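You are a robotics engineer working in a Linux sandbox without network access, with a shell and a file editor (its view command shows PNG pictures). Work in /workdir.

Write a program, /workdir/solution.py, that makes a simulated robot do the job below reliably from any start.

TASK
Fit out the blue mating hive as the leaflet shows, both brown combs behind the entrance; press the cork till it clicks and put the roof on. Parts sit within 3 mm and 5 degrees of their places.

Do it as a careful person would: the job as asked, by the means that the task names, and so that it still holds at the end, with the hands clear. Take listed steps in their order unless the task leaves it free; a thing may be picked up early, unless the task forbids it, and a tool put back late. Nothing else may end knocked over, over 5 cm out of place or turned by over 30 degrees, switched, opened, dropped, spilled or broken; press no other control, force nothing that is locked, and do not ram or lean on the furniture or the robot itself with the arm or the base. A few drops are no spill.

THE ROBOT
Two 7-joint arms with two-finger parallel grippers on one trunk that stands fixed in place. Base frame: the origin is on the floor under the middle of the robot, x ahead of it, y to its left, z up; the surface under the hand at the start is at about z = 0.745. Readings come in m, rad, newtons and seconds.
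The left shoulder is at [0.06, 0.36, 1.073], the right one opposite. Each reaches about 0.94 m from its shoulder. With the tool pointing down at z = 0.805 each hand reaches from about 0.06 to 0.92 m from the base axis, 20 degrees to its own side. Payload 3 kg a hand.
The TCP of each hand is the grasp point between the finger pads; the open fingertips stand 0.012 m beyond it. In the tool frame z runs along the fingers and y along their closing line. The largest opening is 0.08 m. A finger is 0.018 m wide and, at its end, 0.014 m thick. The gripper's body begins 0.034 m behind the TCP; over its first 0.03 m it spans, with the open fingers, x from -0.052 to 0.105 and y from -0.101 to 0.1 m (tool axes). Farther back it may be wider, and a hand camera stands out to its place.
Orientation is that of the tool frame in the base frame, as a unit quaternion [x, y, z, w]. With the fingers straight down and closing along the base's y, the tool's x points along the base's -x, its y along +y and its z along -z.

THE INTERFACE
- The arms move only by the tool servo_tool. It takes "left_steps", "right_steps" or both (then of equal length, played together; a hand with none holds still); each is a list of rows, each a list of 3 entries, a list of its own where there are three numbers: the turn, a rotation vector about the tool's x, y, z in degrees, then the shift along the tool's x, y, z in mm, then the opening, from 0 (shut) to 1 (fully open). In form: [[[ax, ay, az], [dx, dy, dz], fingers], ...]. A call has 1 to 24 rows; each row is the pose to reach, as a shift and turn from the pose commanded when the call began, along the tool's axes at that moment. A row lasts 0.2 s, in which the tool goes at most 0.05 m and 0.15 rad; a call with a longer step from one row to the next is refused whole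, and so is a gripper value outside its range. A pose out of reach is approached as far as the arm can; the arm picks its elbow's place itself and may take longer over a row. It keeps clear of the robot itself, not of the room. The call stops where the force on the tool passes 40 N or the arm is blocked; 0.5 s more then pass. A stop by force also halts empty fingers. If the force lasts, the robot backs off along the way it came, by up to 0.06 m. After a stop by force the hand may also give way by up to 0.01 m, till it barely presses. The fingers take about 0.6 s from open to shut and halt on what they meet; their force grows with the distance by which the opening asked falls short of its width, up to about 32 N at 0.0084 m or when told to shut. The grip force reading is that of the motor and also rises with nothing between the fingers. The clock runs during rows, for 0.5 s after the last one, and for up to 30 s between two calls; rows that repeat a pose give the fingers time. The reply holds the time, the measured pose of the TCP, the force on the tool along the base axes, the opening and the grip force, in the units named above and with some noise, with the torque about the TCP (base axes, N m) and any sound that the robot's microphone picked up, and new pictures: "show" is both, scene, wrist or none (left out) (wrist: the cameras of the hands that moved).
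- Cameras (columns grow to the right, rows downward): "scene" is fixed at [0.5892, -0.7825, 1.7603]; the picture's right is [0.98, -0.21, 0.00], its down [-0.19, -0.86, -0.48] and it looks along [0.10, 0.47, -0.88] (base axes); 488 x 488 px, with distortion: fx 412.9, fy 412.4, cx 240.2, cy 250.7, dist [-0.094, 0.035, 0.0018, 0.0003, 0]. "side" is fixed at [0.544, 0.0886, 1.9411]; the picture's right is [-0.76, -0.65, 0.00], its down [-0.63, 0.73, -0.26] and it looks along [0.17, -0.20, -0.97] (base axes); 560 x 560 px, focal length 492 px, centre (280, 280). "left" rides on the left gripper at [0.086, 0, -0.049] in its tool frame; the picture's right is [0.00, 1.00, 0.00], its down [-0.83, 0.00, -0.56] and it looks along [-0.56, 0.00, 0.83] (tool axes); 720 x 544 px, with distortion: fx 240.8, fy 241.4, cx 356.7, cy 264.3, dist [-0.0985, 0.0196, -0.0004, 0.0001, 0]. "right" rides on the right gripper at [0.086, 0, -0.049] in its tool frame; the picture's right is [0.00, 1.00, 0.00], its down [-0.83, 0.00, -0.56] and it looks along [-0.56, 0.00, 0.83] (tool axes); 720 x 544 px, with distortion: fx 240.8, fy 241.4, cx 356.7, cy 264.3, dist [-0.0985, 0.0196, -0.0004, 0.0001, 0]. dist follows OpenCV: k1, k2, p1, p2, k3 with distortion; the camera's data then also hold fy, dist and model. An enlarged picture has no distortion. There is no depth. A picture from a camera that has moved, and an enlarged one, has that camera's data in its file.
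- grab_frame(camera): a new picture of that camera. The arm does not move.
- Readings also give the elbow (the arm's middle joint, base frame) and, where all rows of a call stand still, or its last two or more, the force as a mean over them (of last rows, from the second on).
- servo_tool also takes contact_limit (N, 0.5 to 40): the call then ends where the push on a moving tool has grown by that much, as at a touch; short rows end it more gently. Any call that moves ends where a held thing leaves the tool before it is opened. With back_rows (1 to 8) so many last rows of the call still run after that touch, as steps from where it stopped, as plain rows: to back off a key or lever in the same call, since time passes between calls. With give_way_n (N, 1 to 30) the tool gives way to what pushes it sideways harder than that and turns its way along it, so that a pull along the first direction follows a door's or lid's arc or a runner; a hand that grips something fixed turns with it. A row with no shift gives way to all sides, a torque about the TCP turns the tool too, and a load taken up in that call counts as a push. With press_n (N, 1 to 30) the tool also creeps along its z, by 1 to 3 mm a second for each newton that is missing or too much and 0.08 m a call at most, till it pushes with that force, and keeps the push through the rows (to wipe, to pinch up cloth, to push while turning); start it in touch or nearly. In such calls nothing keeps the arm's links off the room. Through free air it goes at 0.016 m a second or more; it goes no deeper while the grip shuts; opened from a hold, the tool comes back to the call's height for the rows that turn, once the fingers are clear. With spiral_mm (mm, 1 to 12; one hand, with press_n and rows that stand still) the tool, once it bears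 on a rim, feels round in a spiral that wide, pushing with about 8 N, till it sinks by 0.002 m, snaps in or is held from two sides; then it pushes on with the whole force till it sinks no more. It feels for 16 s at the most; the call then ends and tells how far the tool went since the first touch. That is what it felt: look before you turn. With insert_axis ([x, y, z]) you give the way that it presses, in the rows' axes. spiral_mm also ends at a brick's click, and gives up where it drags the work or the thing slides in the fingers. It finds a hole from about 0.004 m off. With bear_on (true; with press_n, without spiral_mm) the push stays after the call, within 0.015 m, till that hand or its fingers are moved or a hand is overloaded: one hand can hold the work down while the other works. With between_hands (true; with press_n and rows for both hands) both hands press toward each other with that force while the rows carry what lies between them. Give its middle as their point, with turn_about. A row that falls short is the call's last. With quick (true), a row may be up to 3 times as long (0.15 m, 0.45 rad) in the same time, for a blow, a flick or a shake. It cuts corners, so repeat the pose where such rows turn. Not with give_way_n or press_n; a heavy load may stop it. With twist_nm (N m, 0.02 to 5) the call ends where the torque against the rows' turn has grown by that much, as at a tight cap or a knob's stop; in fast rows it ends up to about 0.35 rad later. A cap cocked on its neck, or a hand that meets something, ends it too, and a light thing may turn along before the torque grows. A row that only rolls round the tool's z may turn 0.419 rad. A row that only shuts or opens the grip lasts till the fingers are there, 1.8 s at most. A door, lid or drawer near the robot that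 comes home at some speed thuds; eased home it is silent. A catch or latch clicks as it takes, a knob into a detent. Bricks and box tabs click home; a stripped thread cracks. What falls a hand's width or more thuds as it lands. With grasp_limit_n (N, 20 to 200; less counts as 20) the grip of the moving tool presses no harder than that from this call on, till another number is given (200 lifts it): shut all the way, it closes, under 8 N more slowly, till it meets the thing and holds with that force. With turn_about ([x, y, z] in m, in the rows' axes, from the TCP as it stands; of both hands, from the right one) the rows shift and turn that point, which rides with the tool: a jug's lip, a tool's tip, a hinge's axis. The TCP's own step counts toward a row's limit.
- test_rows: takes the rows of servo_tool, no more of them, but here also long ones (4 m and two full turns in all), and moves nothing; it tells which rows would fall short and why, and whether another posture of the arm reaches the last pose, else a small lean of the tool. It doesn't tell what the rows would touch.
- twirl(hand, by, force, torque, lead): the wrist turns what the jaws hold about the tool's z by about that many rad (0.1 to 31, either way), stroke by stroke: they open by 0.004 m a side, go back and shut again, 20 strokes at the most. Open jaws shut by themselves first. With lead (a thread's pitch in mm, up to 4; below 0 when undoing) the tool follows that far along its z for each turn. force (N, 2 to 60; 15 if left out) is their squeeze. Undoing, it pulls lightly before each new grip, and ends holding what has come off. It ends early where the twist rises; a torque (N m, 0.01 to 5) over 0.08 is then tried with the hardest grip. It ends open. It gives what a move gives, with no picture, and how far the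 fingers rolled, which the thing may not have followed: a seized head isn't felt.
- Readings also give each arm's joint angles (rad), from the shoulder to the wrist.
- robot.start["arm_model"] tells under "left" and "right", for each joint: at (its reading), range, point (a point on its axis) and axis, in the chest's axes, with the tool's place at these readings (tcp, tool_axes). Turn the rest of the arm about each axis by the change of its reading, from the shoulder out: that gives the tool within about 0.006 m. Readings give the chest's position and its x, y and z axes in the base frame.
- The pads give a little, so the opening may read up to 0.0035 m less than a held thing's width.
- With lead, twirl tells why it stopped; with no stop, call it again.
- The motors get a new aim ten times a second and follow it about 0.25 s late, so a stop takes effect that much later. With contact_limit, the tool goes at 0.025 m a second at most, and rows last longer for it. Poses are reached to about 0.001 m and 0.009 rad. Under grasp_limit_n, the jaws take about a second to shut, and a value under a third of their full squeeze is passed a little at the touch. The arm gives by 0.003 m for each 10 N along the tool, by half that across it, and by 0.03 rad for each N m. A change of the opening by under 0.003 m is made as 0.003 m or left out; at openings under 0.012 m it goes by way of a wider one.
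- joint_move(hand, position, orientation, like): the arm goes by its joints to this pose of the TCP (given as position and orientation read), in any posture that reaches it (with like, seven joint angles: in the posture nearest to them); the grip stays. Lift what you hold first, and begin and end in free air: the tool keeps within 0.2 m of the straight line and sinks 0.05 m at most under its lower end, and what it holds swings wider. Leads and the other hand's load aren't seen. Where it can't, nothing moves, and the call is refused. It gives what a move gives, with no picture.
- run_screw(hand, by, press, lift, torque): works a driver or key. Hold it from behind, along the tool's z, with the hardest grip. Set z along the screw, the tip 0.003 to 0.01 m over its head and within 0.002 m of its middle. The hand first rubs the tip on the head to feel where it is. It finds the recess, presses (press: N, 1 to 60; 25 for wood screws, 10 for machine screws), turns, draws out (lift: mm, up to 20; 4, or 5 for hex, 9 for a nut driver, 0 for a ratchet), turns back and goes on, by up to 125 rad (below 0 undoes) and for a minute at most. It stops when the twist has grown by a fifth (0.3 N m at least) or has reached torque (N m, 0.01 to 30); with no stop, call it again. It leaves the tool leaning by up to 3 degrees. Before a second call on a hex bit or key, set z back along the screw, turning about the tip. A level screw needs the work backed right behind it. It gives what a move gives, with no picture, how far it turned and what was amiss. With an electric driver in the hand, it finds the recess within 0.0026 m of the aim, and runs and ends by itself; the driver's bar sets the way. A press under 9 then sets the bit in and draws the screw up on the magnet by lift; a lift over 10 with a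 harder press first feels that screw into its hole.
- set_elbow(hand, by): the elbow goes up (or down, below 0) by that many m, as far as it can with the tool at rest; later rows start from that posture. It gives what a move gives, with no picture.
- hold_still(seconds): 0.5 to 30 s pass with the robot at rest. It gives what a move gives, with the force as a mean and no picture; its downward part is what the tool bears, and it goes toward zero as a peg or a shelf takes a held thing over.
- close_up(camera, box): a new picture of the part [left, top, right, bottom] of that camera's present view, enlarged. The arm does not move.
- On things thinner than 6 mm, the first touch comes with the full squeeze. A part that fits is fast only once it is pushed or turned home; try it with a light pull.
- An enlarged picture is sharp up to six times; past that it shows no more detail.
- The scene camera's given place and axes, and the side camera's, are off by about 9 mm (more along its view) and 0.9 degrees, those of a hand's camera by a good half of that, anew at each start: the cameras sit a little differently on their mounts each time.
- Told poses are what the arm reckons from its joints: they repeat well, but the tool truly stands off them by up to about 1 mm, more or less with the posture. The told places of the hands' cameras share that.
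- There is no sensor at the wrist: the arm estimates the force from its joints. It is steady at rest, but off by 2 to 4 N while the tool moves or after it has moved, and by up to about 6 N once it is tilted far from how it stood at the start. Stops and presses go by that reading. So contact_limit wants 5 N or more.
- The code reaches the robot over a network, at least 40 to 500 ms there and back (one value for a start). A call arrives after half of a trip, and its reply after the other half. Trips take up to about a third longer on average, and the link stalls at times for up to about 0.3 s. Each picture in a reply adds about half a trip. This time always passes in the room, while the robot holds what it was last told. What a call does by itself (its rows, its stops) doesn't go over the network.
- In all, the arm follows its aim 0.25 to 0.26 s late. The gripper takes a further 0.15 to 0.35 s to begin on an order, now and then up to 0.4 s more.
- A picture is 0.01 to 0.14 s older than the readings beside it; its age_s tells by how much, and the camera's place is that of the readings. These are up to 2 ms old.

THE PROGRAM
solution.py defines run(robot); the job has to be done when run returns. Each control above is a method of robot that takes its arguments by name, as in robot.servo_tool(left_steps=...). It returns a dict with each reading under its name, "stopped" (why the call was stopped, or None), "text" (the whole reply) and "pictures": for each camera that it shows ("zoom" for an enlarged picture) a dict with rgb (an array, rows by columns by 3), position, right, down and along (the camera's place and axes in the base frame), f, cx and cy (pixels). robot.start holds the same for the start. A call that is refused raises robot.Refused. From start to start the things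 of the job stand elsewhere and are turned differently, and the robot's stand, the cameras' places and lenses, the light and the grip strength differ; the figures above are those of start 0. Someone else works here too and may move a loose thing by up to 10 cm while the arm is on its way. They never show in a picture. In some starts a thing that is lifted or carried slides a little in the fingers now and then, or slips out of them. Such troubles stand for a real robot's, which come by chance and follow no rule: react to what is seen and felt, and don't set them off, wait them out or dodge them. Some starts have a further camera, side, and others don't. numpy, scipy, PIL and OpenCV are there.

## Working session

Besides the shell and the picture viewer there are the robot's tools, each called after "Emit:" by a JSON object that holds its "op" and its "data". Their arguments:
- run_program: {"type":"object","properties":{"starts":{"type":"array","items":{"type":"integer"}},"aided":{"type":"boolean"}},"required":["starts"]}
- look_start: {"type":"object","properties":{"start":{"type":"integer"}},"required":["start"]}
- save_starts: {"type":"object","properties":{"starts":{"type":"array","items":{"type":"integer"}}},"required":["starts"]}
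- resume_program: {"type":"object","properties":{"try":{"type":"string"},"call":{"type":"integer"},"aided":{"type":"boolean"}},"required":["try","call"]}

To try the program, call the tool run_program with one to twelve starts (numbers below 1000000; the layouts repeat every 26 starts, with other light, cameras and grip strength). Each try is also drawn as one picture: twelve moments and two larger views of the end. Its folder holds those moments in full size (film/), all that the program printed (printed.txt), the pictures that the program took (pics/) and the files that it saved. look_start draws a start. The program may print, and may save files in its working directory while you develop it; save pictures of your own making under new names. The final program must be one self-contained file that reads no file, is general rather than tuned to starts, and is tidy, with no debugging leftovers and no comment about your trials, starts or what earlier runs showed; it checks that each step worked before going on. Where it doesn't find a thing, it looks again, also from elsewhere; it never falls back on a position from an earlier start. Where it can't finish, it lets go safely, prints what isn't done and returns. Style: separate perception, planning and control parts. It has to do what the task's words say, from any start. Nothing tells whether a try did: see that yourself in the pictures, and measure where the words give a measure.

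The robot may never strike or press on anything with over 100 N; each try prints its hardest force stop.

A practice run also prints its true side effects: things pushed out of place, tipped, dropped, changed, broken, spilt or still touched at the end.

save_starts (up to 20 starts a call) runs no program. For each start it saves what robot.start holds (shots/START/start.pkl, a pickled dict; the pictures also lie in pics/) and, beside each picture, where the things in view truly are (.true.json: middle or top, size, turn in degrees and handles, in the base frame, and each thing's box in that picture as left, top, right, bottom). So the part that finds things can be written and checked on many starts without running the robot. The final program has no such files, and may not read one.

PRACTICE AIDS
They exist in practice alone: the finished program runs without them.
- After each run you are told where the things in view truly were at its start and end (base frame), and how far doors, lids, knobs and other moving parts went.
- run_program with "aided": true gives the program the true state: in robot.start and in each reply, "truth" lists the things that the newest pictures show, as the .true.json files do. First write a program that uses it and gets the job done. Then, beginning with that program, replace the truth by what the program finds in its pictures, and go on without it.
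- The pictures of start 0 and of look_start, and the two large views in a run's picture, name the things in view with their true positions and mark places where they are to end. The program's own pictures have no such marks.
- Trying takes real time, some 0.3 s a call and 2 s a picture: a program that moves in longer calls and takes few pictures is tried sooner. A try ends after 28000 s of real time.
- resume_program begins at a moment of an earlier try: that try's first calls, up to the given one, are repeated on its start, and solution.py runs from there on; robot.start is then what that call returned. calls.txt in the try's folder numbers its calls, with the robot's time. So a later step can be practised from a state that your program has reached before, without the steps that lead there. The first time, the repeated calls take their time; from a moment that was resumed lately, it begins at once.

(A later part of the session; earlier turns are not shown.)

```bash
cd /workdir && cat src/g1_room.py src/g2_grasps.py src/g3_pushes.py
```

```text
# ======================================================================================
# Planning, part 2: room to move and places to look from
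# ======================================================================================


class Relief:
    """The height of what stands on the table, on a millimetre grid."""
    CORNER, SIZE = np.array([0.3, -1.0]), np.array([900, 1800])

    def __init__(self, bodies):
        self.heights, self.widened, self.rooms = np.full(self.SIZE, TABLE, np.float32), {}, {}
        for body in bodies:
            for piece in body.solid.pieces:
                self.add(piece, body.pose)

    def cells(self, points):
        return np.clip(np.rint((points[..., :2] - self.CORNER) / MM).astype(int), 0, self.SIZE - 1)

    def add(self, piece, at):
        cells = self.cells(apply(at, piece.points))
        window = tuple(slice(low, high + 1) for low, high in zip(cells.min(0), cells.max(0)))
        grid = np.stack(np.mgrid[window], axis=-1) * MM + self.CORNER
        normals = piece.normals @ at[:3, :3].T
        under = normals[:, 2] < -1e-6
        levels = ((piece.offsets + normals @ at[:3, 3] - grid @ normals[:, :2].T)
                  / np.where(under, normals[:, 2], np.maximum(normals[:, 2], 1e-6)))
        top, bottom = levels[..., ~under].min(2), levels[..., under].max(2)
        self.heights[window] = np.maximum(self.heights[window], np.where(top >= bottom, top, 0))

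    def under(self, points, margin_mm=0, sign=1):
        """The greatest height (times the sign) within a margin of each point."""
        if (margin_mm, sign) not in self.widened:
            shape = cv2.MORPH_ELLIPSE if margin_mm < 10 else cv2.MORPH_RECT
            kernel = cv2.getStructuringElement(shape, (2 * margin_mm + 1,) * 2)
            self.widened[margin_mm, sign] = cv2.dilate(sign * self.heights, kernel)
        cells = self.cells(points)
        return self.widened[margin_mm, sign][cells[..., 0], cells[..., 1]]

    def rise(self, frames, points, margin_mm):
        """How far each frame has to go up for its points to be clear."""
        placed = apply_all(frames, points)
        return (self.under(placed, margin_mm) - placed[..., 2]).max(1)

    def gripper_rise(self, tools, opening, margin_mm):
        fingers = self.rise(tools, finger_solid(round(opening / MM)).skin(3 * MM), margin_mm)
        return np.maximum(fingers, self.rise(tools, PALM.skin(11 * MM), margin_mm + 4) + 1 * MM) + margin_mm * MM / 2

    def hides(self, eyes, target):
        """From which of these points the target can't be seen."""
        sight = target + np.linspace(0.06, 1, 40)[:, None, None] * (eyes - target)
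        return (self.under(sight) > sight[..., 2]).any(0)

    def room(self, points, height):
        """How far each point lies from anything that is higher than this."""
        if height not in self.rooms:
            clear = (self.heights <= TABLE + height).astype(np.uint8)
            self.rooms[height] = cv2.distanceTransform(clear, cv2.DIST_L2, 5) * MM
        cells = self.cells(points)
        return self.rooms[height][cells[..., 0], cells[..., 1]]


def poses_at(turn, spots):
    poses = np.tile(turn, (len(spots), 1, 1))
    poses[:, :3, 3] += spots
    return poses


def remoteness(arms, points):
    """A cost for points that grows toward the end of these arms' reach."""
    return sum(ramp(arm.chain.span(points), 0.68, 0.88) for arm in arms)


def scattered(spots, costs, count=4):
    """The indices of the best spots that lie well apart."""
    for _ in range(count):
        if np.isfinite(costs).any():
            yield costs.argmin()
            costs = np.where(np.linalg.norm(spots - spots[costs.argmin()], axis=1) < 70 * MM, np.inf, costs)


def level_poses(world, relief, arms, solid, turn):
    """Poses of a thing, turned like this, on some of the roomiest level spots; with the cost of each spot."""
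    spots = world.table_spots()
    spots[:, 2] = relief.under(spots)
    spots = spots[spots[:, 2] < TABLE + BOARD + 2 * MM]
    costs = (2 * remoteness(arms, spots) + 3 * ramp(relief.room(spots, 2 * BOARD), 0.14, 0)
             + 2 * ramp(world.overhang(spots), -0.06, 0))
    poses = poses_at(set_down(solid, pose(turn) @ shift(*-solid.centre), 0), spots)
    footprints = apply_all(poses, solid.skin(solid.radius / 5))
    level = ((relief.under(footprints, 12).max(1) < spots[:, 2] + 1.5 * MM)
             & (-relief.under(footprints, 12, -1).max(1) > spots[:, 2] - 1.5 * MM))
    return [(poses[k], costs[k]) for k in scattered(spots, np.where(level, costs, np.inf))]


def safe_level(arm, tools, ceiling):
    """The height that the TCP has to keep for the gripper, turned like these, and its load to pass over everything."""
    points = [PALM.points, finger_solid(round(max(arm.width, arm.opening) / MM)).points]
    if arm.held:
        points.append(arm.held.corners)
    tools = np.array(tools)
    return ceiling + float((tools[:, 2, 3] - apply_all(tools, np.vstack(points))[..., 2].min(1)).max())


def at_least(tool, level):
    return moved(tool, EZ * max(level - tool[2, 3], 0))


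def viewpoint(arm, target, heading, height, ceiling, relief=None):
    """A tool pose in reach from which the camera sees the target, as nearly as may be from that side and height."""
    tools, costs = [], []
    for turn, ahead, aside, scale in itertools.product(np.arange(-180, 180, 20) * DEG, (0.4, 0.15, 0.7),
                                                       (0, -0.45, 0.45, -0.9, 0.9), (1, 1.4, 1.9)):
        eye = target + rot(EZ, heading + turn) @ np.array([-ahead, aside, 1]) * height * scale
        tools.append(tool_pose(eye, heading + turn) @ shift(*-CAMERA_ON_TOOL[:3, 3]))
        costs.append(abs(turn) * 1.5 + abs(ahead - 0.4) * 2 + abs(aside) * 1.5 + (scale - 1) * 2)
    tools, costs = np.array(tools), np.array(costs)
    tools[:, 2, 3] = np.maximum(tools[:, 2, 3], safe_level(arm, tools[:1], ceiling))
    if relief:
        costs += 3 * relief.hides(apply_all(tools, CAMERA_ON_TOOL[None, :3, 3])[:, 0], target)
    if arm.held:
        eye = CAMERA_ON_TOOL[:3, 3]
        sights = np.einsum("nij,ni->nj", tools[:, :3, :3], target - tools[:, :3, 3]) - eye
        costs += 5 * (cast(eye, unit(sights), [arm.held])[3] >= 0)
    costs += arm.chain.strain(tools) / 2 + np.where(tools[:, 0, 3] < 0.4, np.inf, 0)
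    ranked = np.argsort(costs)[:min(np.isfinite(costs).sum(), 60)]
    return next(iter(tools[ranked[arm.chain.reaches(tools[ranked])]]), None) if len(ranked) else None


def watches(tool, target):
    """Whether the camera has this point well in view from a distance."""
    seen = apply(inverse(tool @ CAMERA_ON_TOOL), target)
    return 0.33 < seen[2] < 0.6 and abs(seen[0]) < 0.5 * seen[2] and -0.6 * seen[2] < seen[1] < 0.1 * seen[2]


def watching_pose(arm, target, facing, ceiling):
    """A pose on the arm's own side from which it sees the target from low down, best along the facing line."""
    tools, costs = [], []
    for azimuth, way in itertools.product(np.arange(60, 131, 10) * DEG, (0.35, 0.42)):
        heading = np.copysign(azimuth, arm.chain.shoulder[1]) + np.pi
        sight = rot(EZ, heading) @ EX
        tool = tool_pose(np.r_[(target - way * sight)[:2], 0], heading, sight - EZ)
        tools.append(at_least(tool, safe_level(arm, [tool], ceiling + 50 * MM)))
        costs.append(abs(azimuth - 100 * DEG) + 5 * way - 2 * abs(sight @ facing))
    tools = np.array(tools)
    own_side = np.sign(arm.chain.shoulder[1]) * tools[:, 1, 3] > -0.15
    costs = np.where(arm.chain.reaches(tools) & own_side & (tools[:, 0, 3] > 0.45), costs, np.inf)
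    return tools[costs.argmin()] if np.isfinite(costs.min()) else None


def in_the_way(other, start, goal):
    """Whether an idle arm stands near, or on the wrong side of, the working hand's way."""
    way = np.linspace(start[:3, 3], goal[:3, 3], 12) - other.aim[:3, 3]
    side = np.sign(other.chain.shoulder[1])
    return np.linalg.norm(way[:, :2], axis=1).min() < 0.26 or (side * way[:, 1]).max() > -0.15


def parking_pose(arm):
    return tool_pose(arm.chain.shoulder + (0.56, np.copysign(0.26, arm.chain.shoulder[1]), 0.04), 0)
# ======================================================================================
# Planning, part 3: grasps, and which one takes a part to its place
# ======================================================================================

MOST_LEAN = 56 * DEG
CARRY_LEVEL = CLEAR_LEVEL + 0.08
STANDOFF = 30 * MM      # the last stretch to a grasp runs along the fingers
REGRASP_COST = 6.0


@dataclass(eq=False)
class Grasp:
    hold: np.ndarray        # the tool's pose in the thing's frame
    width: float
    opening: float
    cost: float = 0.0
    standoff: float = STANDOFF
    slack: float = 4 * MM   # how far the width of the shut jaws may be off
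    squeeze: float = 200


@functools.lru_cache(maxsize=None)
def swept_points(width, opening):
    """Points in the space that the gripper passes through on its way in and while it shuts."""
    profile = [(x * half, z) for half, z in ((9.3, -50), (9.3, 9), (6.5, 11.8)) for x in (-1, 1)]
    lanes = Solid(prism(profile, (side * (width / 2 + 1), side * (opening / 2 + 15.3)), "robot") for side in (-1, 1))
    return np.vstack([lanes.skin(3.5 * MM), finger_solid(round(opening)).skin(6 * MM), PALM.skin(12 * MM)])


@functools.lru_cache(maxsize=None)
def grasps_of(kind):
    """All ways to take the thing at its sites, from every side and at three depths, that it leaves room for."""
    grasps = []
    for site in kind.sites:
        across, opening, tried = np.roll(site.closing, 1), max(site.width + site.play, 13), []
        for angle, flip, (depth, cost) in itertools.product(np.arange(0, 360, site.step) * DEG, (1, -1),
                                                            ((8, 0.7), (5, 0.3), (1, 0.0))):
            closing, approach = flip * site.closing, rot(site.closing, angle) @ across
            hold = pose(np.column_stack([np.cross(closing, approach), closing, approach]),
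                        (site.point - depth * approach) * MM)
            tried.append(Grasp(hold, site.width * MM, opening * MM, site.cost + cost))
        swept = apply_all(np.array([grasp.hold for grasp in tried]), swept_points(site.width, opening))
        grasps += itertools.compress(tried, kind.solid.gaps(swept, 1 * MM).min(1) > 0.4 * MM)
    return grasps


class Berth:
    """How the gripper fits round a thing at one pose, for each twin of that pose (rows) and each grasp (columns).

    It may let go up to drop above the pose, and from just above there its camera should see the target.
    """

    def __init__(self, name, at, grasps, relief, drop, target):
        self.twins = twins_of(name, at)
        self.tools = self.twins[:, None] @ np.array([grasp.hold for grasp in grasps])
        self.cost, self.rise = np.full(self.tools.shape[:2], np.inf), np.zeros(self.tools.shape[:2])
        openings = np.array([grasp.opening for grasp in grasps])
        for opening in np.unique(openings):
            chosen = (lean_of(self.tools) < MOST_LEAN) & (openings == opening)
            self.rise[chosen] = np.maximum(relief.gripper_rise(self.tools[chosen], opening, 1), 0)
            chosen &= self.rise <= drop
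            self.tools[chosen, 2, 3] += self.rise[chosen]
            low = self.tools[chosen]
            barred = np.maximum(*(relief.gripper_rise(low @ shift(z=-back), opening, 1)
                                  for back in (STANDOFF / 2, STANDOFF))) > 0
            tight = relief.gripper_rise(low, opening, 3) > 0
            eyes = apply_all(low, CAMERA_ON_TOOL[None, :3, 3])[:, 0] + EZ * max(target[2] - at[2, 3], 0.02)
            self.cost[chosen] = np.where(barred, np.inf, 1.2 * tight + 2.5 * relief.hides(eyes, target))
        self.cost += self.rise / (8 * MM) + [grasp.cost / 2 for grasp in grasps]

    def rating(self, chain):
        cost = self.cost + chain.strain(self.tools)
        chosen = np.isfinite(cost)
        if chosen.any():
            low, high = self.tools[chosen], self.tools[chosen]
            high[:, 2, 3] = CARRY_LEVEL
            cost[chosen] += np.where(chain.reaches(np.concatenate([low, high])).reshape(2, -1).all(0), 0, np.inf)
        best = cost.argmin(0)
        return Rating(cost.min(0), self.twins[best])


@dataclass
class Rating:
    """For one arm and each grasp of a thing at a pose: what it costs, and the twin of that pose to use."""
    cost: np.ndarray
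    twin: np.ndarray


@dataclass
class Leg:
    """One carry of a part: by which arm and grasp, from which pose and to which place."""
    cost: float
    arm: object
    grasp: Grasp
    start: np.ndarray
    where: Place


class Planner:
    """Finds how to bring one part to its place: in one carry, or by putting it down for a new grip."""

    def __init__(self, world, arms, name, final):
        self.world, self.arms, self.name, self.final = world, arms, name, final
        self.kind, self.relief = KINDS[name], Relief(world.without(name, *world.riders(name)))
        self.grasps = grasps_of(self.kind)
        for rider in world.riders(name):
            solid, into = KINDS[rider].solid, inverse(world[rider].pose) @ world[name].pose
            self.grasps = [grasp for grasp in self.grasps if solid.gaps(apply(
                into @ grasp.hold, swept_points(grasp.width / MM, grasp.opening / MM)), 1 * MM).min() > 0.4 * MM]

    def taking(self, at):
        body = body_of(self.name, at)
        return Berth(self.name, at, self.grasps, self.relief, 0, np.r_[body.middle[:2], body.corners[:, 2].max()])

    def putting(self, where, grasps):
        goal = self.world.goal(where)
        bottom = goal[:3, 3] if where.base else body_of(self.name, goal).middle
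        return Berth(self.name, goal, grasps, self.relief, where.drop, bottom + EZ * (where.entry + 6 * MM))

    def costs(self, berth):
        """The cost of each grasp (columns) for each arm (rows)."""
        return np.array([berth.rating(arm.chain).cost for arm in self.arms])

    def endings(self):
        return self.costs(self.putting(self.final, self.grasps))

    def onward(self, at):
        """The cost of bringing the part from this pose to its place in one carry."""
        return (self.costs(self.taking(at)) + self.endings).min()

    def stopovers(self):
        """Places to put the part down, with a cost: its empty stands, and roomy spots for each way to turn it."""
        world = self.world
        taken = [body.middle for body in world.without(self.name)]
        for stand in world.stands(self.name):
            if min(norm(body_of(self.name, world.goal(stand)).middle - middle) for middle in taken) > 20 * MM:
                yield stand, REGRASP_COST
        for up, yaw in itertools.product(self.kind.rests, np.arange(0, 360, 45) * DEG):
            for at, cost in level_poses(world, self.relief, self.arms, self.kind.solid, rot(EZ, yaw) @ align(up, EZ)):
                yield Place(None, at, drop=13 * MM), REGRASP_COST + cost / 2

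    def takings(self):
        """Each stopover, with what it costs each arm to take the part from there by each grasp."""
        return [(where, self.costs(self.taking(self.world.goal(where))) + cost) for where, cost in self.stopovers()]

    def detours(self):
        """Like endings, but the part may be put down once on its way."""
        direct = [(where, (taking + self.endings).min()) for where, taking in self.takings]
        return np.min([self.endings, *(self.costs(self.putting(where, self.grasps)) + cost
                                       for where, cost in direct if np.isfinite(cost))], axis=0)

    @property
    def routes(self):
        """Each stopover, with the cost of going on from there to the part's place; the cheapest first."""
        return sorted(((where, (taking + self.detours).min()) for where, taking in self.takings), key=lambda x: x[1])

    def best_leg(self, grasps, holds):
        """The best first carry, given for each arm a Rating of how it can come to hold the part by these grasps."""
        def leg_to(where):
            berth, legs = self.putting(where, grasps), []
            base = self.world[where.base].pose if where.base else np.eye(4)
            for arm, hold in holds.items():
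                putting = berth.rating(arm.chain)
                k = int((hold.cost + putting.cost).argmin())
                legs.append(Leg(hold.cost[k] + putting.cost[k], arm, grasps[k], hold.twin[k],
                                replace(where, seat=inverse(base) @ putting.twin[k])))
            return min(legs, key=lambda leg: leg.cost)

        best = leg_to(self.final)
        for where, onward in self.routes if best.cost > REGRASP_COST + 5 else ():
            if onward < best.cost:
                leg = leg_to(where)
                best = min(best, replace(leg, cost=leg.cost + onward), key=lambda leg: leg.cost)
        return best if np.isfinite(best.cost) else None

    def from_table(self, failed):
        """Grasps that are like one that failed cost more."""
        if not self.grasps:
            return None
        berth = self.taking(self.world[self.name].pose)
        berth.cost += [sum(1.5 * (angle_between(grasp.hold, other.hold) < 20 * DEG) + (grasp is other)
                           for other in failed) for grasp in self.grasps]
        holds = {arm: berth.rating(arm.chain) for arm in self.arms}
        able = np.isfinite([hold.cost for hold in holds.values()]).any(0)
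        if not able.any():
            return None
        holds = {arm: Rating(hold.cost[able], hold.twin[able]) for arm, hold in holds.items()}
        return self.best_leg(list(itertools.compress(self.grasps, able)), holds)

    def lifting(self):
        """The easiest way to take the part up, as a leg with no place to go to; or None."""
        berth = self.taking(self.world[self.name].pose)
        legs = [Leg(hold.cost.min(), arm, self.grasps[hold.cost.argmin()], hold.twin[hold.cost.argmin()], None)
                for arm in self.arms for hold in [berth.rating(arm.chain)]]
        return min((leg for leg in legs if np.isfinite(leg.cost)), key=lambda leg: leg.cost, default=None)

    def from_hand(self, arm):
        grasp = replace(arm.grasp, hold=inverse(arm.held.pose))
        return self.best_leg([grasp], {arm: Rating(np.zeros(1), arm.load.pose[None])})
# ======================================================================================
# Planning, part 4: pressing on things and moving them along the table
# ======================================================================================

TELLING_PARTS = ("feeder", "excluder", "yellow frame 1", "gate", "inner cover", "cell holder", "cork", "roof")


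def fingertip_poses(arm, relief, point):
    """Tool poses that set the shut fingertips on a point, and their costs."""
    outward = rot(EZ, arm.chain.bearing(point)) @ EX
    tools = np.array([tool_pose(point, heading * DEG, np.sin(lean * DEG) * outward - np.cos(lean * DEG) * EZ)
                      for lean in (0, 10, 20, 30, 40, 48, 54) for heading in range(0, 360, 15)])
    tips = apply_all(tools, finger_solid(0).points)
    lowest = tips[..., 2] < tips[..., 2].min(1, keepdims=True) + 0.5 * MM
    tools[:, :3, 3] += point - (tips * lowest[..., None]).sum(1) / lowest.sum(1, keepdims=True)
    high = tools.copy()
    high[:, 2, 3] = CLEAR_LEVEL + 0.05
    able = arm.chain.reaches(tools) & arm.chain.reaches(high) & (relief.gripper_rise(tools, 0, 1) < 3 * MM)
    tight = relief.gripper_rise(tools, 0, 6) > 5 * MM
    return tools, np.where(able, arm.chain.strain(tools) + 2 * tight, np.inf)


def fingertip_pose(arms, relief, *points):
    """The arm and the tool pose that best set the shut fingertips on the first of these points that they can get at."""
    for point in points:
        options = [(costs.min(), arm, tools[costs.argmin()]) for arm in arms
                   for tools, costs in [fingertip_poses(arm, relief, point)]]
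        cost, arm, tool = min(options, key=lambda option: option[0])
        if np.isfinite(cost):
            return arm, tool
    raise Setback("no hand can get at it")


def way_into_reach(arms, body, least=0.0):
    """The arm nearest to a thing, and the way toward it that brings the thing into easy reach."""
    arm = min(arms, key=lambda arm: arm.chain.span(body.middle))
    return arm, -rot(EZ, arm.chain.bearing(body.middle)) @ EX * max(arm.chain.span(body.middle) - 0.775, least)


def slides_freely(world, name, way):
    body = world[name]
    path = poses_at(moved(body.pose, EZ * 3 * MM), np.linspace(0.15, 1, 8)[:, None] * way)
    points = apply_all(path, body.solid.skin(body.solid.radius / 8))
    return least_gap(points, world.without(name, *world.riders(name))) > 0


def plan_drag(world, arms, name):
    """The arm, the tool's pose for pressing on a thing's top, and the way along which the thing is to trail it."""
    body, relief = world[name], Relief(world.without())
    arm, straight = way_into_reach(arms, body, 25 * MM)
    ways = [rot(EZ, turn * DEG) @ straight * share for share in (1, 0.6) for turn in (0, 15, -15, 30, -30, 45, -45)]
    way = next((way for way in ways if KINDS[name].lid or slides_freely(world, name, way)), straight / 2)
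    points = body.middle + np.arange(0, body.solid.radius, 4 * MM)[:, None] * unit(way)
    points[:, 2] = relief.under(points)
    on_top = points[body.solid.gaps(apply(inverse(body.pose), points), 5 * MM) < 1 * MM]
    order = np.argsort(np.abs(np.arange(len(on_top)) - (len(on_top) - 6)))
    return *fingertip_pose([arm], relief, *on_top[order]), way


def plan_centring(world, name):
    """A spot on a seated part's top and the way to slide it, if the part lies off the middle of its seat."""
    body, seat = world[name], world.goal(LEAFLET[name])
    way, angle = offset_of(name, body.pose, seat)
    if way < 1.7 * MM and angle < 3 * DEG:
        return None
    now = min(twins_of(name, body.pose), key=lambda twin: angle_between(twin, seat))
    spots = body.solid.high * [(0, share, 1) for share in ((-0.6, 0.6) if angle > 2.5 * DEG else (0,))]
    ways = (apply(seat, spots) - apply(now, spots)) * (1, 1, 0)
    best = np.linalg.norm(ways, axis=1).argmax()
    return apply(now, spots[best]), ways[best]


def trouble_with(world, arms, at):
    """How hard the parts that are still to come would be to fit with the hive at this pose."""
    trial, total = world.copy(), 0.0
    trial.put("hive", at)
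    for name, where in LEAFLET.items():
        if name in TELLING_PARTS and name in trial.bodies and trial.bases.get(name) != where.base:
            planner, start = Planner(trial, arms, name, where), trial[name].pose
            if KINDS[name].lid:
                start = moved(start, way_into_reach(arms, trial[name])[1])
            total += min(planner.onward(start), planner.endings.min() + 2 * REGRASP_COST, 50)
        trial.put(name, trial.goal(where))
        trial.bases[name] = where.base
    return total


def hive_moves(world, arms):
    """For each of some turns, the roomiest pose in reach that the hive can be slid to; the easiest first."""
    hive, others = world["hive"], world.without("hive", *world.riders("hive"))
    drawn = [body.at(moved(body.pose, way_into_reach(arms, body)[1])) for body in others if KINDS[body.name].lid]
    relief, later = Relief(others), Relief(others + drawn)
    rim = hive.solid.skin(6 * MM)
    rim = rim[(rim[:, 2] < 5 * MM) & (np.abs(rim[:, :2]) > (0.11, 0.055)).any(1)] * (1, 1, 0)
    spots, moves = world.table_spots(), []
    for turn in np.array([0, -20, 20, -45, 45, -70, 70, -100, 100]) * DEG:
        poses = poses_at(pose(rot(EZ, yaw_of(hive.pose) + turn)), spots)
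        rims = apply_all(poses, rim)
        room = later.room(rims, 2 * MM).min(1)
        costs = (4 * remoteness(arms, spots) + 3 * ramp(room, 60 * MM, 0) + abs(turn)
                 + 3 * np.linalg.norm(spots - hive.pose[:3, 3], axis=1) + 9 * (room < 8 * MM))
        costs[world.overhang(rims).max(1) > 40 * MM] = np.inf
        for k in np.argsort(costs)[:min(np.isfinite(costs).sum(), 40)]:
            path = np.array([between(hive.pose, poses[k], share) for share in np.linspace(0.1, 1, 16)])
            if relief.under(apply_all(path, rim), 2).max() < TABLE + 2 * MM:
                moves.append((costs[k], poses[k]))
                break
    return [at for _, at in sorted(moves, key=lambda move: move[0])]


def plan_hive_move(world, arms, failed):
    """The leg that slides the hive to where the job is plainly easier, or None."""
    least, best = trouble_with(world, arms, world["hive"].pose) - REGRASP_COST, None
    for at in hive_moves(world, arms)[:6]:
        trouble = trouble_with(world, arms, at) + angle_between(at, world["hive"].pose)
        leg = Planner(world, arms, "hive", Place(None, at)).from_table(failed) if trouble < least else None
        if leg:
            least, best = trouble, leg
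    return best
```

```bash
cd /workdir && cat src/h_arm.py src/i_mover.py; cat t_log.py t_all.py mk.py mkres.py br.sh pr.sh t19.py
```

```text
# ======================================================================================
# Control, part 1: one arm with its gripper and camera
# ======================================================================================

WIDEST = 80 * MM
MOST_ROWS = 24
PLAIN_POSTURE = [0, 0.6, 0, 1.7, 0, 1.1, 0]
CAMERA_ON_TOOL = pose(np.array([[0, 1, 0], [-0.8275, 0, -0.5614], [-0.5614, 0, 0.8275]]).T, (0.08635, 0, -0.0484))


class Setback(Exception):
    """A step went wrong in a way that another try may mend."""


class Arm:
    def __init__(self, robot, side):
        self.robot, self.side = robot, side
        self.chain = Chain(robot.start, side)
        self.lens = robot.start["pictures"][side]
        self.mount = Mount((4 * MM, 4 * MM, 8 * MM), 0.6 * DEG)
        self.clicked = False    # since this was last cleared
        self.wound_up = False
        self.read(robot.start)
        self.aim, self.opening = self.tool, WIDEST
        self.held = None        # a Body in the tool's frame
        self.grasp = None

    def read(self, reply):
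        turn = Rotation.from_quat(reply[self.side + "_orientation"]).as_matrix()
        self.tool = pose(turn, reply[self.side + "_position"])
        self.width = reply[self.side + "_width"]
        self.force = np.array(reply[self.side + "_ft_force"])
        self.joints = np.array(reply[self.side + "_joint angles"])
        self.clicked |= "snap" in reply["text"] or "click" in reply["text"]
        self.reply = reply

    @property
    def load(self):
        return self.held.at(self.tool @ self.held.pose) if self.held else None

    @property
    def blind(self):
        return self.held is not None and KINDS[self.held.name].lid

    @property
    def parts(self):
        return [Body("gripper", gripper_solid(self.width), self.tool), *filter(None, [self.load])]

    @property
    def holding(self):
        """Whether the jaws stand as far apart as the thing between them is wide."""
        return self.held is not None and abs(self.width - self.grasp.width) < min(
            self.grasp.slack, 0.75 * self.grasp.width)

    def play(self, poses, **options):
        """Lead the tool through these poses; tells whether it was stopped on the way."""
        for first in range(0, len(poses), MOST_ROWS):
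            part, back = poses[first:first + MOST_ROWS], inverse(self.aim)
            rows = [[(rotvec(back @ step) / DEG).tolist(), ((back @ step)[:3, 3] / MM).tolist(),
                     float(self.opening / WIDEST)] for step in part]
            try:
                self.read(self.robot.servo_tool(**{self.side + "_steps": rows}, **options))
            except self.robot.Refused as refusal:
                raise Setback(f"the {self.side} arm refused a move: {refusal}") from refusal
            short = distance(self.tool, part[-1]) > 8 * MM or angle_between(self.tool, part[-1]) > 4 * DEG
            if self.reply["stopped"] or short:
                self.wound_up |= "at its end" in self.reply["text"]
                self.aim = self.tool
                return True
            self.aim = part[-1]
        return False

    def move(self, poses):
        """A move through free air."""
        if self.play(poses):
            raise Setback(f"the {self.side} arm did not get there: {self.reply['stopped'] or 'out of reach'}")

    def feel(self, poses, limit=8):
        """A slow move that ends at a touch; tells whether there was one."""
        return self.play(poses, contact_limit=limit)

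    def bear_down(self, poses, force):
        """Lead the tool through these poses while it presses downward."""
        self.play(poses, press_n=force, insert_axis=(-EZ @ self.aim[:3, :3]).tolist())
        self.aim = self.tool

    def ease_off(self):
        """Come up from pressing, and take the pose that the tool then springs back to as its aim."""
        rows = creep(self.aim, moved(self.aim, EZ * 30 * MM), 6 * MM)
        self.play(rows + rows[-1:] * 3)
        self.aim = self.tool

    def set_fingers(self, opening, **options):
        self.opening = float(np.clip(opening, 0, WIDEST))
        self.play([self.aim], **options)

    @property
    def contorted(self):
        """Whether the arm has run against a joint's end, or has its shoulder or forearm turned so that it may."""
        return self.wound_up or (abs(self.joints[0]) > 1.7 and self.joints[1] < 0) or abs(self.joints[4]) > 2.2

    def unwind(self, tool):
        """Go by the joints to the plainest posture that has the tool at this pose."""
        try:
            self.read(self.robot.joint_move(hand=self.side, position=tool[:3, 3].tolist(), like=PLAIN_POSTURE,
                                            orientation=Rotation.from_matrix(tool[:3, :3]).as_quat().tolist()))
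        except self.robot.Refused:
            return
        self.aim, self.wound_up = self.tool if self.reply["stopped"] else tool, False

    def aim_for(self, tool):
        """The pose to ask for, near the present one, so that the tool comes to rest at this one."""
        return tool @ inverse(self.tool) @ self.aim

    def look(self, points=None, margin=12 * MM):
        """An enlarged picture around these points, or of all that lies above the fingers."""
        size = np.array(self.lens["rgb"].shape[1::-1])
        low, high = size * (0.16, 0), size * (0.84, 0.68)
        if points is not None:
            local = apply(inverse(self.tool @ CAMERA_ON_TOOL @ self.mount.correction), points)
            flat = capped(local[:, :2] / np.maximum(local[:, 2:], 0.01), 1.6)
            radius = (flat ** 2).sum(1, keepdims=True)
            bend = self.lens.get("dist", (0, 0))
            pixels = self.lens["f"] * flat * (1 + bend[0] * radius + bend[1] * radius ** 2)
            pixels += (self.lens["cx"], self.lens["cy"])
            rim = self.lens["f"] * margin / max(np.median(local[:, 2]), 0.05)
            low, high = np.clip(pixels.min(0) - rim, 0, size), np.clip(pixels.max(0) + rim, 0, size)
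        half = np.maximum((high - low) / 2, size / 12)
        middle = np.clip((low + high) / 2, half, size - half)
        corners = [int(value) for value in (*(middle - half), *(middle + half))]
        view = View(self.robot.close_up(camera=self.side, box=corners)["pictures"]["zoom"], self.mount)
        self.tool = view.told @ inverse(CAMERA_ON_TOOL)
        view.robot_parts = self.parts
        return view
# ======================================================================================
# Control, part 2: moving about, and taking the pictures that perception needs
# ======================================================================================

SURVEY_SPOTS = {"left": ((0.85, 0.28), (0.74, 0.05)), "right": ((0.74, -0.15), (0.85, -0.4), (0.74, -0.6))}
SURVEY_ORDER = ("hive", "frame board", "feeder", "fondant", "gate", "cell holder", "cork", "excluder",
                "yellow frame 1", "yellow frame 2", "yellow frame 3", "brown comb 1", "brown comb 2",
                "roof", "inner cover", "roof board")


class Mover:
    """Takes one arm at a time over the table; the other one waits at its side."""

    def __init__(self, robot, world):
        self.world = world
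        self.arms = [Arm(robot, side) for side in ("left", "right")]

    def other(self, arm):
        return self.arms[arm is self.arms[0]]

    def over(self, arm, tool):
        return at_least(tool, safe_level(arm, [tool], self.world.ceiling))

    def rise(self, arm):
        goal = self.over(arm, arm.aim)
        if distance(arm.aim, goal) > 1 * MM:
            arm.move(line(arm.aim, goal))

    def fly(self, arm, goal):
        way = arm.chain.sweep(arm.aim, goal)
        level = safe_level(arm, [way(share) for share in np.linspace(0, 1, 9)], self.world.ceiling)
        stops = [arm.aim, at_least(arm.aim, level), at_least(goal, level), goal]
        stretches = [(start, end) for start, end in zip(stops, stops[1:]) if not np.allclose(start, end, atol=1e-4)]
        arm.move([row for stretch in stretches for row in eased(arm.chain.sweep(*stretch))])

    def park(self, arm):
        if arm.contorted:
            swing = 2 * arm.held.solid.radius if arm.held else 0
            arm.play(line(arm.aim, at_least(arm.aim, self.world.ceiling + max(swing + 0.06, 0.18))))
            arm.unwind(at_least(parking_pose(arm), arm.aim[2, 3]))
        if distance(arm.aim, parking_pose(arm)) > 10 * MM:
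            self.fly(arm, parking_pose(arm))

    def travel(self, arm, goal):
        """To this pose, or to above it where it lies among the things."""
        for _ in range(2):
            if in_the_way(self.other(arm), arm.aim, goal):
                self.park(self.other(arm))
            if arm.contorted:
                self.park(arm)
            self.fly(arm, self.over(arm, goal))
            if arm.held or not arm.contorted:
                break

    def lower(self, arm, goal):
        """Across to above this pose, then down to it."""
        self.grope(arm, [at_least(goal, arm.aim[2, 3]), goal], 5 * MM)

    def grope(self, arm, stops, stride):
        """Through these poses by feel."""
        if arm.feel([row for start, end in zip([arm.aim, *stops], stops) for row in creep(start, end, stride)]):
            raise Setback(f"the {arm.side} hand touched something on its way down")

    def nearest(self, point):
        """The arm to look at a point with."""
        return min(self.arms, key=lambda arm: (arm.blind, arm.chain.span(point)))


class Scout:
    """Looks for things with the hand cameras."""

    def __init__(self, mover):
        self.mover, self.world = mover, mover.world

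    def snap(self, arm, target, heading, height, points=None, margin=12 * MM, relief=None):
        """A list with one view of the target, or with none if the arm can't get one."""
        tool = viewpoint(arm, target, heading, height, self.world.ceiling, relief)
        if tool is None:
            return []
        self.mover.travel(arm, tool)
        return [arm.look(points, margin)]

    def overview(self, heading=0.0):
        """Views of the whole table."""
        return [view for arm in self.mover.arms for spot in SURVEY_SPOTS[arm.side]
                for view in self.snap(self.mover.other(arm) if arm.blind else arm, np.r_[spot, TABLE], heading, 0.36)]

    def circle(self, arm, body, turns, height, margin=12 * MM):
        """Views of a thing from several sides."""
        top = np.r_[body.middle[:2], body.corners[:, 2].max()]
        relief = Relief(self.world.without(body.name, *self.world.riders(body.name)))
        return [view for turn in turns for view in self.snap(
            arm, top, arm.chain.bearing(top) + turn * DEG, height, body.corners, margin, relief)]

    def calibrate(self, arm, far_views):
        """Learn how the camera sits on the hand, from the hive seen from three sides; tells whether it worked."""
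        views = self.circle(arm, self.world["hive"], (-65, 0, 65), 0.18)
        hive = fit_mount(arm.mount, self.world["hive"], views, [view for view in far_views if view.mount is arm.mount])
        if hive:
            self.world.put("hive", hive.pose)
        return hive is not None

    def survey(self):
        """Find the hive, set up both cameras on it, and note where everything else is."""
        waiting, views = self.mover.arms[::-1], []
        for heading in (0, 0, 70 * DEG, -70 * DEG):
            views = self.overview(heading)
            hive = recognise("hive", views, ())
            if hive and hive.support > FAIR_SUPPORT / 2:
                self.world.put("hive", hive.body.pose)
                waiting = list(itertools.dropwhile(lambda arm: self.calibrate(arm, views), waiting))
                if not waiting and distance(hive.body.pose, self.world["hive"].pose) < 25 * MM:
                    break
        if waiting:
            raise Setback("the hive was not found")
        for name in SURVEY_ORDER[1:]:
            locate(self.world, name, views)
        self.world.mark_table()

    def inspect(self, name):
        """A close look from several sides at a thing that is roughly known; tells whether it is there."""
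        body = self.world[name]
        arm, views = self.mover.nearest(body.middle), []
        for turns, margin in (((-45, 45), 40 * MM), ((-135, 135), 40 * MM), ((-100, 0, 100), 110 * MM)):
            views += self.circle(arm, self.world[name], turns, 0.11 + body.solid.radius * 0.6, margin)
            support = locate(self.world, name, views)
            if support > 0.45 and (len(views) > 2 or tilt_of(self.world[name].pose) < 15 * DEG):
                break
        return support > 0

    def find(self, name):
        """Look for a thing where it was last, then all over the table from one side after another."""
        found = name in self.world.bodies and self.inspect(name)
        for heading in (0, 70 * DEG, -70 * DEG):
            if not found:
                views = self.overview(heading)
                for other in SURVEY_ORDER:
                    if other != name and other in self.world.bodies and other not in self.world.bases:
                        follow(self.world, other, views)
                found = locate(self.world, name, views) and self.inspect(name)
        if not found:
            raise Setback(f"the {name} was not found")
        self.world.unsure.discard(name)

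    def confirm(self, name, views):
        if not follow_base(self.world, name, views):
            self.lose(self.world.root(name))

    def lose(self, *names):
        self.world.unsure.update(names)
        raise Setback(f"the {names[0]} is not where it was")

    def measure(self, arm, name):
        """Make a thing's pose exact, as this arm reckons it."""
        self.confirm(name, self.circle(arm, self.world[name], (-35, 35), 0.17))

    def sight(self, arm, name):
        """Check from where the arm stands that a thing hasn't moved."""
        if not follow(self.world, name, [arm.look(self.world[name].corners, 30 * MM)]):
            self.lose(name, self.world.root(name))

    def check_seat(self, arm, name, where):
        """Look at a part that was let go at a place, in doubt also from two sides, and note whether it sits there."""
        world, body = self.world, self.world[name]
        views = [arm.look(body.corners, 30 * MM)]
        world.unsure.discard(name)
        if not sits(world, name, where, views, 0.5):
            views += self.circle(arm, body, (-45, 45), 0.1 + 0.4 * body.solid.radius, 30 * MM)
            if not sits(world, name, where, views, FAIR_SUPPORT):
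                world.unsure.add(name)

    def side_view(self, arm, root):
        """A list with a view, by the idle arm, of the part in this arm's hand and the thing below it; or with none."""
        other, load = self.mover.other(arm), arm.load
        if not watches(other.aim, load.middle):
            tool = watching_pose(other, load.middle, arm.tool[:3, 1], self.world.ceiling)
            if tool is None:
                return []
            self.mover.fly(other, tool)
        view = other.look(np.vstack([load.corners, self.world[root].corners]), 5 * MM)
        view.robot_parts += arm.parts
        if pin(view, self.world[root], self.world.without()):
            return [view]
        return self.lose(root) if arm.blind else []

    def take_aim(self, arm, where):
        """Measure where the base stands and how the part, now above its seat, sits in the fingers."""
        world, load = self.world, arm.load
        views = [arm.look(np.vstack([load.corners, load.at(world.goal(where)).corners]), 20 * MM)]
        if where.base:
            if not arm.blind:
                self.confirm(where.base, views)
            views += self.side_view(arm, world.root(where.base))
        found = fit_load(arm.load, arm.tool, views, world.without())
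        if found.expected_worth > LEAST_WORTH and found.support < 0.7 * FAIR_SUPPORT:
            raise Setback(f"the {load.name} does not show in the fingers as it was taken")
        arm.held = load.at(inverse(arm.tool) @ found.body.pose)
# ---- development tail: logs fits and saves overlays
import pickle,time,os,traceback
from PIL import Image
np.set_printoptions(suppress=True,linewidth=170,precision=2)
_J=[];_T0=time.time();_N=[0];_LOG=[];_JOB=[None];_TRUTH={}
_NAMES={'hive':'mating hive body','frame board':'frame board','roof board':'hive roof board','feeder':'hive feeder','fondant':'bee fondant','excluder':'queen excluder','gate':'entrance gate','inner cover':'inner cover','cell holder':'queen cell holder','cork':'feed hole cork','roof':'hive roof','brown':'brown comb frame','yellow':'yellow foundation frame'}
def _p(*a): print(f'[{_N[0]} {time.time()-_T0:.0f}s]',*a,flush=True)
def _d(a,b,frame=None):
    R=np.eye(3) if frame is None else frame[:3,:3]
    return f'{((a[:3,3]-b[:3,3])@R*1000).round(1)} {(rotvec(a[:3,:3]@b[:3,:3].T)@R/DEG).round(1)}'
def _tr(name,T):
    r=_TRUTH.get(_NAMES[name if name in _NAMES else name.split()[0]])
    if not r: return ''
    m=apply(T,KINDS[name].solid.centre);t=min(r,key=lambda t:norm(m-t['centre']))
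    return f" true{((m-t['centre'])*1000).round(1)} tilt {tilt_of(T)/DEG:.0f}/{t['tilt']}"
def _draw(tag,views,bodies,others):
    for k,view in enumerate(views):
        im=view.rgb.copy();n=0
        for b in bodies:
            s=outline(b,view,[o for o in list(bodies)+list(others) if o is not b and o.name!=b.name],700)
            if not len(s.local): continue
            px=view.project(apply(b.pose,s.local));off,w=find_edges(view,px,s,3);n+=len(px)
            for p,o,ww in zip(px,off,w):
                cv2.circle(im,tuple(int(round(a*16)) for a in (p-0.5)),14,(0,255,0) if abs(o)<1.5 and ww>0.3 else (255,0,255),-1,cv2.LINE_AA,4)
        if n or len(views)<3: Image.fromarray(im).save(f'o{view.number:03d}_{tag.replace(" ","")}.jpg',quality=85)
class _Spy:
    def __init__(s,r): s._r=r;s.start=r.start;s.Refused=r.Refused
    def __getattr__(s,n):
        f=getattr(s._r,n)
        def g(**k):
            r=f(**k);_N[0]+=1
            if 'left_position' in r:_J.append((_N[0],n,r['time_s'],[(r[s+'_position'],r[s+'_orientation'],r[s+'_joint angles'],r[s+'_elbow'],r[s+'_width']) for s in('left','right')]))
            if r.get('truth'):
                tr=r['truth'];names={t['name'] for t in tr}
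                for nm in names:_TRUTH[nm]=[t for t in tr if t['name']==nm]
            extra=[l for l in r['text'].split('\n') if 'joints allow' not in l and not l.startswith(('time_s','left_','right_','chest','Picture','picture','truth'))and l.strip()]
            if n=='servo_tool' and (r['stopped'] or extra):
                side='left' if 'left_steps' in k else 'right'
                _p('   reply',r['stopped'],' | '.join(extra)[:260],'F',np.array(r[side+'_ft_force']),'z %.1f'%(r[side+'_position'][2]*1000))
            return r
        return g
_look=Arm.look
def _look2(self,*a,**k):
    v=_look(self,*a,**k);v.number=_N[0];w=_JOB[0].world
    _LOG.append(dict(n=_N[0],side=self.side,rgb=cv2.imencode('.png',v.rgb)[1],position=v.told[:3,3],right=v.told[:3,0],down=v.told[:3,1],along=v.told[:3,2],f=v.focal,cx=v.centre[0],cy=v.centre[1],width=self.width,mount=self.mount.error.copy(),other=[(a.tool,a.width,a.held and (a.held.name,a.held.pose)) for a in _JOB[0].mover.arms if a is not self][0],held=self.held and (self.held.name,self.held.pose),world={n:b.pose for n,b in w.bodies.items()},bases=dict(w.bases),truth=dict(_TRUTH)))
    return v
Arm.look=_look2
_fit=fit;_LAST=[None]
def fit(e,*a,**k):
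    _fit(e,*a,**k)
    if _LAST[0] is None:_LAST[0]=e[0]
_follow=follow
def follow(world,name,views):
    old=world[name].pose;_LAST[0]=None;r=_follow(world,name,views);e=_LAST[0]
    _p('follow',name,r,f'{e.support:.2f}/{e.expected_worth:.0f}',_d(e.body.pose,old,old),_tr(name,e.body.pose))
    if len(views)<4:_draw('f'+name,views,[e.body],world.without(name))
    return r
_locate=locate
def locate(world,name,views):
    r=_locate(world,name,views)
    _p('locate',name,f'{r:.2f}',world.bases.get(name,''),(world[name].middle*1000).round() if r else '',f'yaw {yaw_of(world[name].pose)/DEG:.0f}' if r else '',_tr(name,world[name].pose) if r else '')
    if r and views[0].number>25:_draw('l'+name,views,[world[name]],world.without(name))
    return r
_fit_load=fit_load
def fit_load(load,tool,views,others):
    e=_fit_load(load,tool,views,others);_p('load',load.name,f'{e.support:.2f}/{e.expected_worth:.0f}',_d(e.body.pose,load.pose,tool),_tr(load.name,e.body.pose))
    _draw('h'+load.name,views,[e.body],others);return e
_pin=pin
def pin(view,body,others):
    _LAST[0]=None;r=_pin(view,body,others);_p('pin',f'{_LAST[0].support:.2f}',(view.mount.error[:3]/MM).round(1),(view.mount.error[3:]/DEG).round(2));return r
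_share=colour_share
def colour_share(body,views,others):
    r=_share(body,views,others);_p('share',body.name,f'{r:.2f}');return r
_fit_seated=fit_seated
def fit_seated(world,name,where,views):
    e=_fit_seated(world,name,where,views)
    if e:
        g=min(twins_of(name,world.goal(where)),key=lambda t:angle_between(t,e.body.pose));w,a=offset_of(name,e.body.pose,g)
        _p('SEAT',name,f'{e.support:.2f}/{e.expected_worth:.0f} off {w/MM:.1f}mm {a/DEG:.1f}deg',_d(e.body.pose,g,g),_tr(name,e.body.pose));_draw('s'+name,views,[e.body],world.without(name))
    return e
def _wrap(cls,name,before=None,after=None):
    f=getattr(cls,name)
    def g(self,*a,**k):
        if before:_p(name,before(self,*a))
        r=f(self,*a,**k)
        if after:_p(name,'->',after(self,r,*a))
        return r
    setattr(cls,name,g)
def _leg(l):
    if l is None: return 'NONE'
    t=l.start@l.grasp.hold;e=_JOB[0].world.goal(l.where)@l.grasp.hold
    return f'{l.arm.side[0]} c={l.cost:.1f} w={l.grasp.width/MM:.0f} tcp={(l.grasp.hold[:3,3]/MM).round().astype(int).tolist()} lean={lean_of(t)/DEG:.0f} hd={heading_of(t)/DEG:.0f} to {l.where.base} lean={lean_of(e)/DEG:.0f} hd={heading_of(e)/DEG:.0f}'
_wrap(Planner,'from_table',after=lambda s,r,*a:_leg(r));_wrap(Planner,'from_hand',after=lambda s,r,*a:_leg(r))
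_wrap(Scout,'calibrate',after=lambda s,r,arm,*a:f'{arm.side} {r} {(arm.mount.error[:3]*1000).round(1)} {(arm.mount.error[3:]/DEG).round(2)}'+_tr('hive',s.world['hive'].pose))
_wrap(Hands,'grip',after=lambda s,r,arm,*a:f'width {arm.width/MM:.1f} F {arm.force}')
_wrap(Hands,'insert',after=lambda s,r,arm,where,side:f'{r} above seat {_d(arm.load.pose,s.world.goal(where),s.world.goal(where))} F {arm.force}')
_wrap(Arm,'unwind',before=lambda a,t:f'{a.side} {a.joints}',after=lambda a,r,t:f'{a.joints}')
_wrap(Hands,'slide',before=lambda s,n,l:_leg(l)+f' {l.where.seat[:2,3]} {yaw_of(l.where.seat)/DEG:.0f}')
_wrap(Hands,'stroke',before=lambda s,a,t,n,w,f:f'{n} {w/MM} lean {lean_of(t)/DEG:.0f}');_wrap(Hands,'drag',before=lambda s,n:n);_wrap(Hands,'put_aside',before=lambda s,a:a.held.name)
_wrap(Hands,'press',after=lambda s,r,*a:[a.clicked for a in s.mover.arms]);_wrap(Hands,'draw_out',before=lambda s,n,l:f'c={l.cost:.1f} w={l.grasp.width/MM:.0f} lean={lean_of(l.start@l.grasp.hold)/DEG:.0f} hd={heading_of(l.start@l.grasp.hold)/DEG:.0f}')
_SNAPS={}
def _snap(job,name):
    w=job.world
    if name not in _SNAPS:
        st={k:v for k,v in job.mover.arms[0].robot.start.items() if k in('arm_model','chest axes','chest position')}
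        st['pictures']={a.side:{k:(v.shape if k=='rgb' else v) for k,v in a.lens.items()} for a in job.mover.arms}
        _SNAPS[name]=dict(n=_N[0],start=st,poses={n:b.pose for n,b in w.bodies.items()},bases=dict(w.bases),unsure=set(w.unsure),table=w.table,done=list(job.done),
          arms=[dict(error=a.mount.error.copy(),aim=a.aim,opening=a.opening,reply={k:v for k,v in a.reply.items() if k.startswith(a.side)}) for a in job.mover.arms])
        pickle.dump(_SNAPS,open('snaps.pkl','wb'))
    return '=========== '+name+' '+' '.join(str(a.joints[:3].round(1)) for a in job.mover.arms)
_wrap(Job,"step",before=_snap)
_init=Job.__init__
def _init2(self,robot):_init(self,robot);_JOB[0]=self
Job.__init__=_init2
_run=run
def run(robot):
    try:_run(_Spy(robot))
    except Exception: print(traceback.format_exc())
    finally:
        print('\n'*2500); pickle.dump(_LOG,open('log.pkl','wb'));pickle.dump(_J,open('joints.pkl','wb'));_p('end')
MOST_TRIES=7
def _all(self):
    self.scout.survey();self.prepare()
    for name in LEAFLET:
        if self.step(name): self.done.append(name)
        elif name in ('feeder','inner cover'): break
        else:
            if self.loaded_arm: self.hands.put_aside(self.loaded_arm)
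            self.world.unsure.discard(name)
Job.run=_all
"""python3 mk.py STEP ...: builds solution.py with logs, doing only these steps (all if none)"""
import sys,os
only=sys.argv[1:]
open('t_only.py','w').write(f'''
_only={only!r}
_step0=Job.step
Job.step=lambda self,name:_step0(self,name) if not _only or any(o in name for o in _only) else True
''')
os.system('python3 build.py t_all.py t_log.py t_only.py')
"""python3 mkres.py RUN STEP [LAST] [more tails]: builds solution.py to resume at that step"""
import sys,glob,pickle,base64,os,json
import numpy as np
run,step=sys.argv[1:3];last=sys.argv[3] if len(sys.argv)>3 else 'roof'
d=glob.glob(f'runs/{run}*')[0];s=pickle.load(open(d+'/snaps.pkl','rb'))[step]
def plain(x):
    if isinstance(x,dict): return {k:plain(v) for k,v in x.items()}
    if isinstance(x,(list,tuple,set)): return [plain(v) for v in x]
    if isinstance(x,np.ndarray): return x.tolist()
    if isinstance(x,np.generic): return x.item()
    return x
open('t_res.py','w').write(f'''
_S={plain(s)!r}
_N[0]=_S['n']
def _init3(self,robot):
    st=dict(_S['start'],text='')
    for a in _S['arms']: st.update(a['reply'])
    for p in st['pictures'].values(): p['rgb']=np.zeros(p['rgb'],np.uint8)
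    robot.start=st;_init2(self,robot)
    for a,b in zip(self.mover.arms,_S['arms']): a.mount.error=np.array(b['error']);a.aim=np.array(b['aim']);a.opening=b['opening']
    w=self.world;w.bodies={{n:body_of(n,np.array(T)) for n,T in _S['poses'].items()}};w.bases=dict(_S['bases']);w.unsure=set(_S['unsure']);self.done=list(_S['done']);w.mark_table()
    if 'table' in _S: w.table=np.array(_S['table'])
Job.__init__=_init3
Scout.survey=Job.prepare=lambda self:None
_names=list(LEAFLET);_todo=_names[_names.index({step!r}):_names.index({last!r})+1]
_step=Job.step
Job.step=lambda self,name:_step(self,name) if name in _todo else True
''')
os.system('python3 build.py t_all.py t_log.py t_res.py '+' '.join(sys.argv[4:]));print('resume',os.path.basename(d),'call',s['n'])
#!/bin/bash
# br.sh RUN: only the telling lines
./pr.sh $1 1 2000 ${2:-170} | grep -vE '\] (pin|share) |follow .* True|calibrate -> .* True|\] grip ->|^ *$|\] load .* 0\.[4-9]|^\[2[0-9] .*locate .* 0\.[5-9]|insert -> True|SEAT .* off [01]\.|step ====' 
#!/bin/bash
# pr.sh RUN [from] [count]
sed -E "s/stopped in row ([0-9]+) \((left|right) hand\): the force on the tool changed by as much as was asked; the commanded pose now lies on the row.s line, as far along as the tool got/touch@\1/g" runs/$1*/printed.txt | tail -n +${2:-1} | head -${3:-400} | cut -c1-${4:-190}
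from dev import *
from t12 import settle
def world_at(run,n,table_run=None):
    V,ms=runlog(run);v=V[max(k for k in V if k<=n)];w=v.world
    S=pickle.load(open(glob.glob(f'runs/{run}*/snaps.pkl')[0],'rb'));w.table=list(S.values())[0]['table'];return w,V
def showshove(s): return 'NONE' if s is None else f'{s.arm.side[0]} c={s.cost:.1f} at {(s.tool[:3,3]*1000).round()} lean {lean_of(s.tool)/DEG:.0f} hd {heading_of(s.tool)/DEG:.0f} way {(s.way*1000).round()}'
if __name__=='__main__':
  for run,n,st in (('026_start7',253,7),('019',244,8)):
    w,V=world_at(run,n);arms=fake_arms(st);print(show(w['cell holder'].pose),apply(inverse(w['frame board'].pose),w['cell holder'].middle))
    t=time.time();l=plan_drawing_out(w,arms,'cell holder',[]);print('draw',l and l.cost,time.time()-t)
    t=time.time();print('shove',showshove(plan_shove(w,arms,'cell holder')),time.time()-t)
    w.take('cork')
    t=time.time();print('shove, no cork',showshove(plan_shove(w,arms,'cell holder')),time.time()-t)
```

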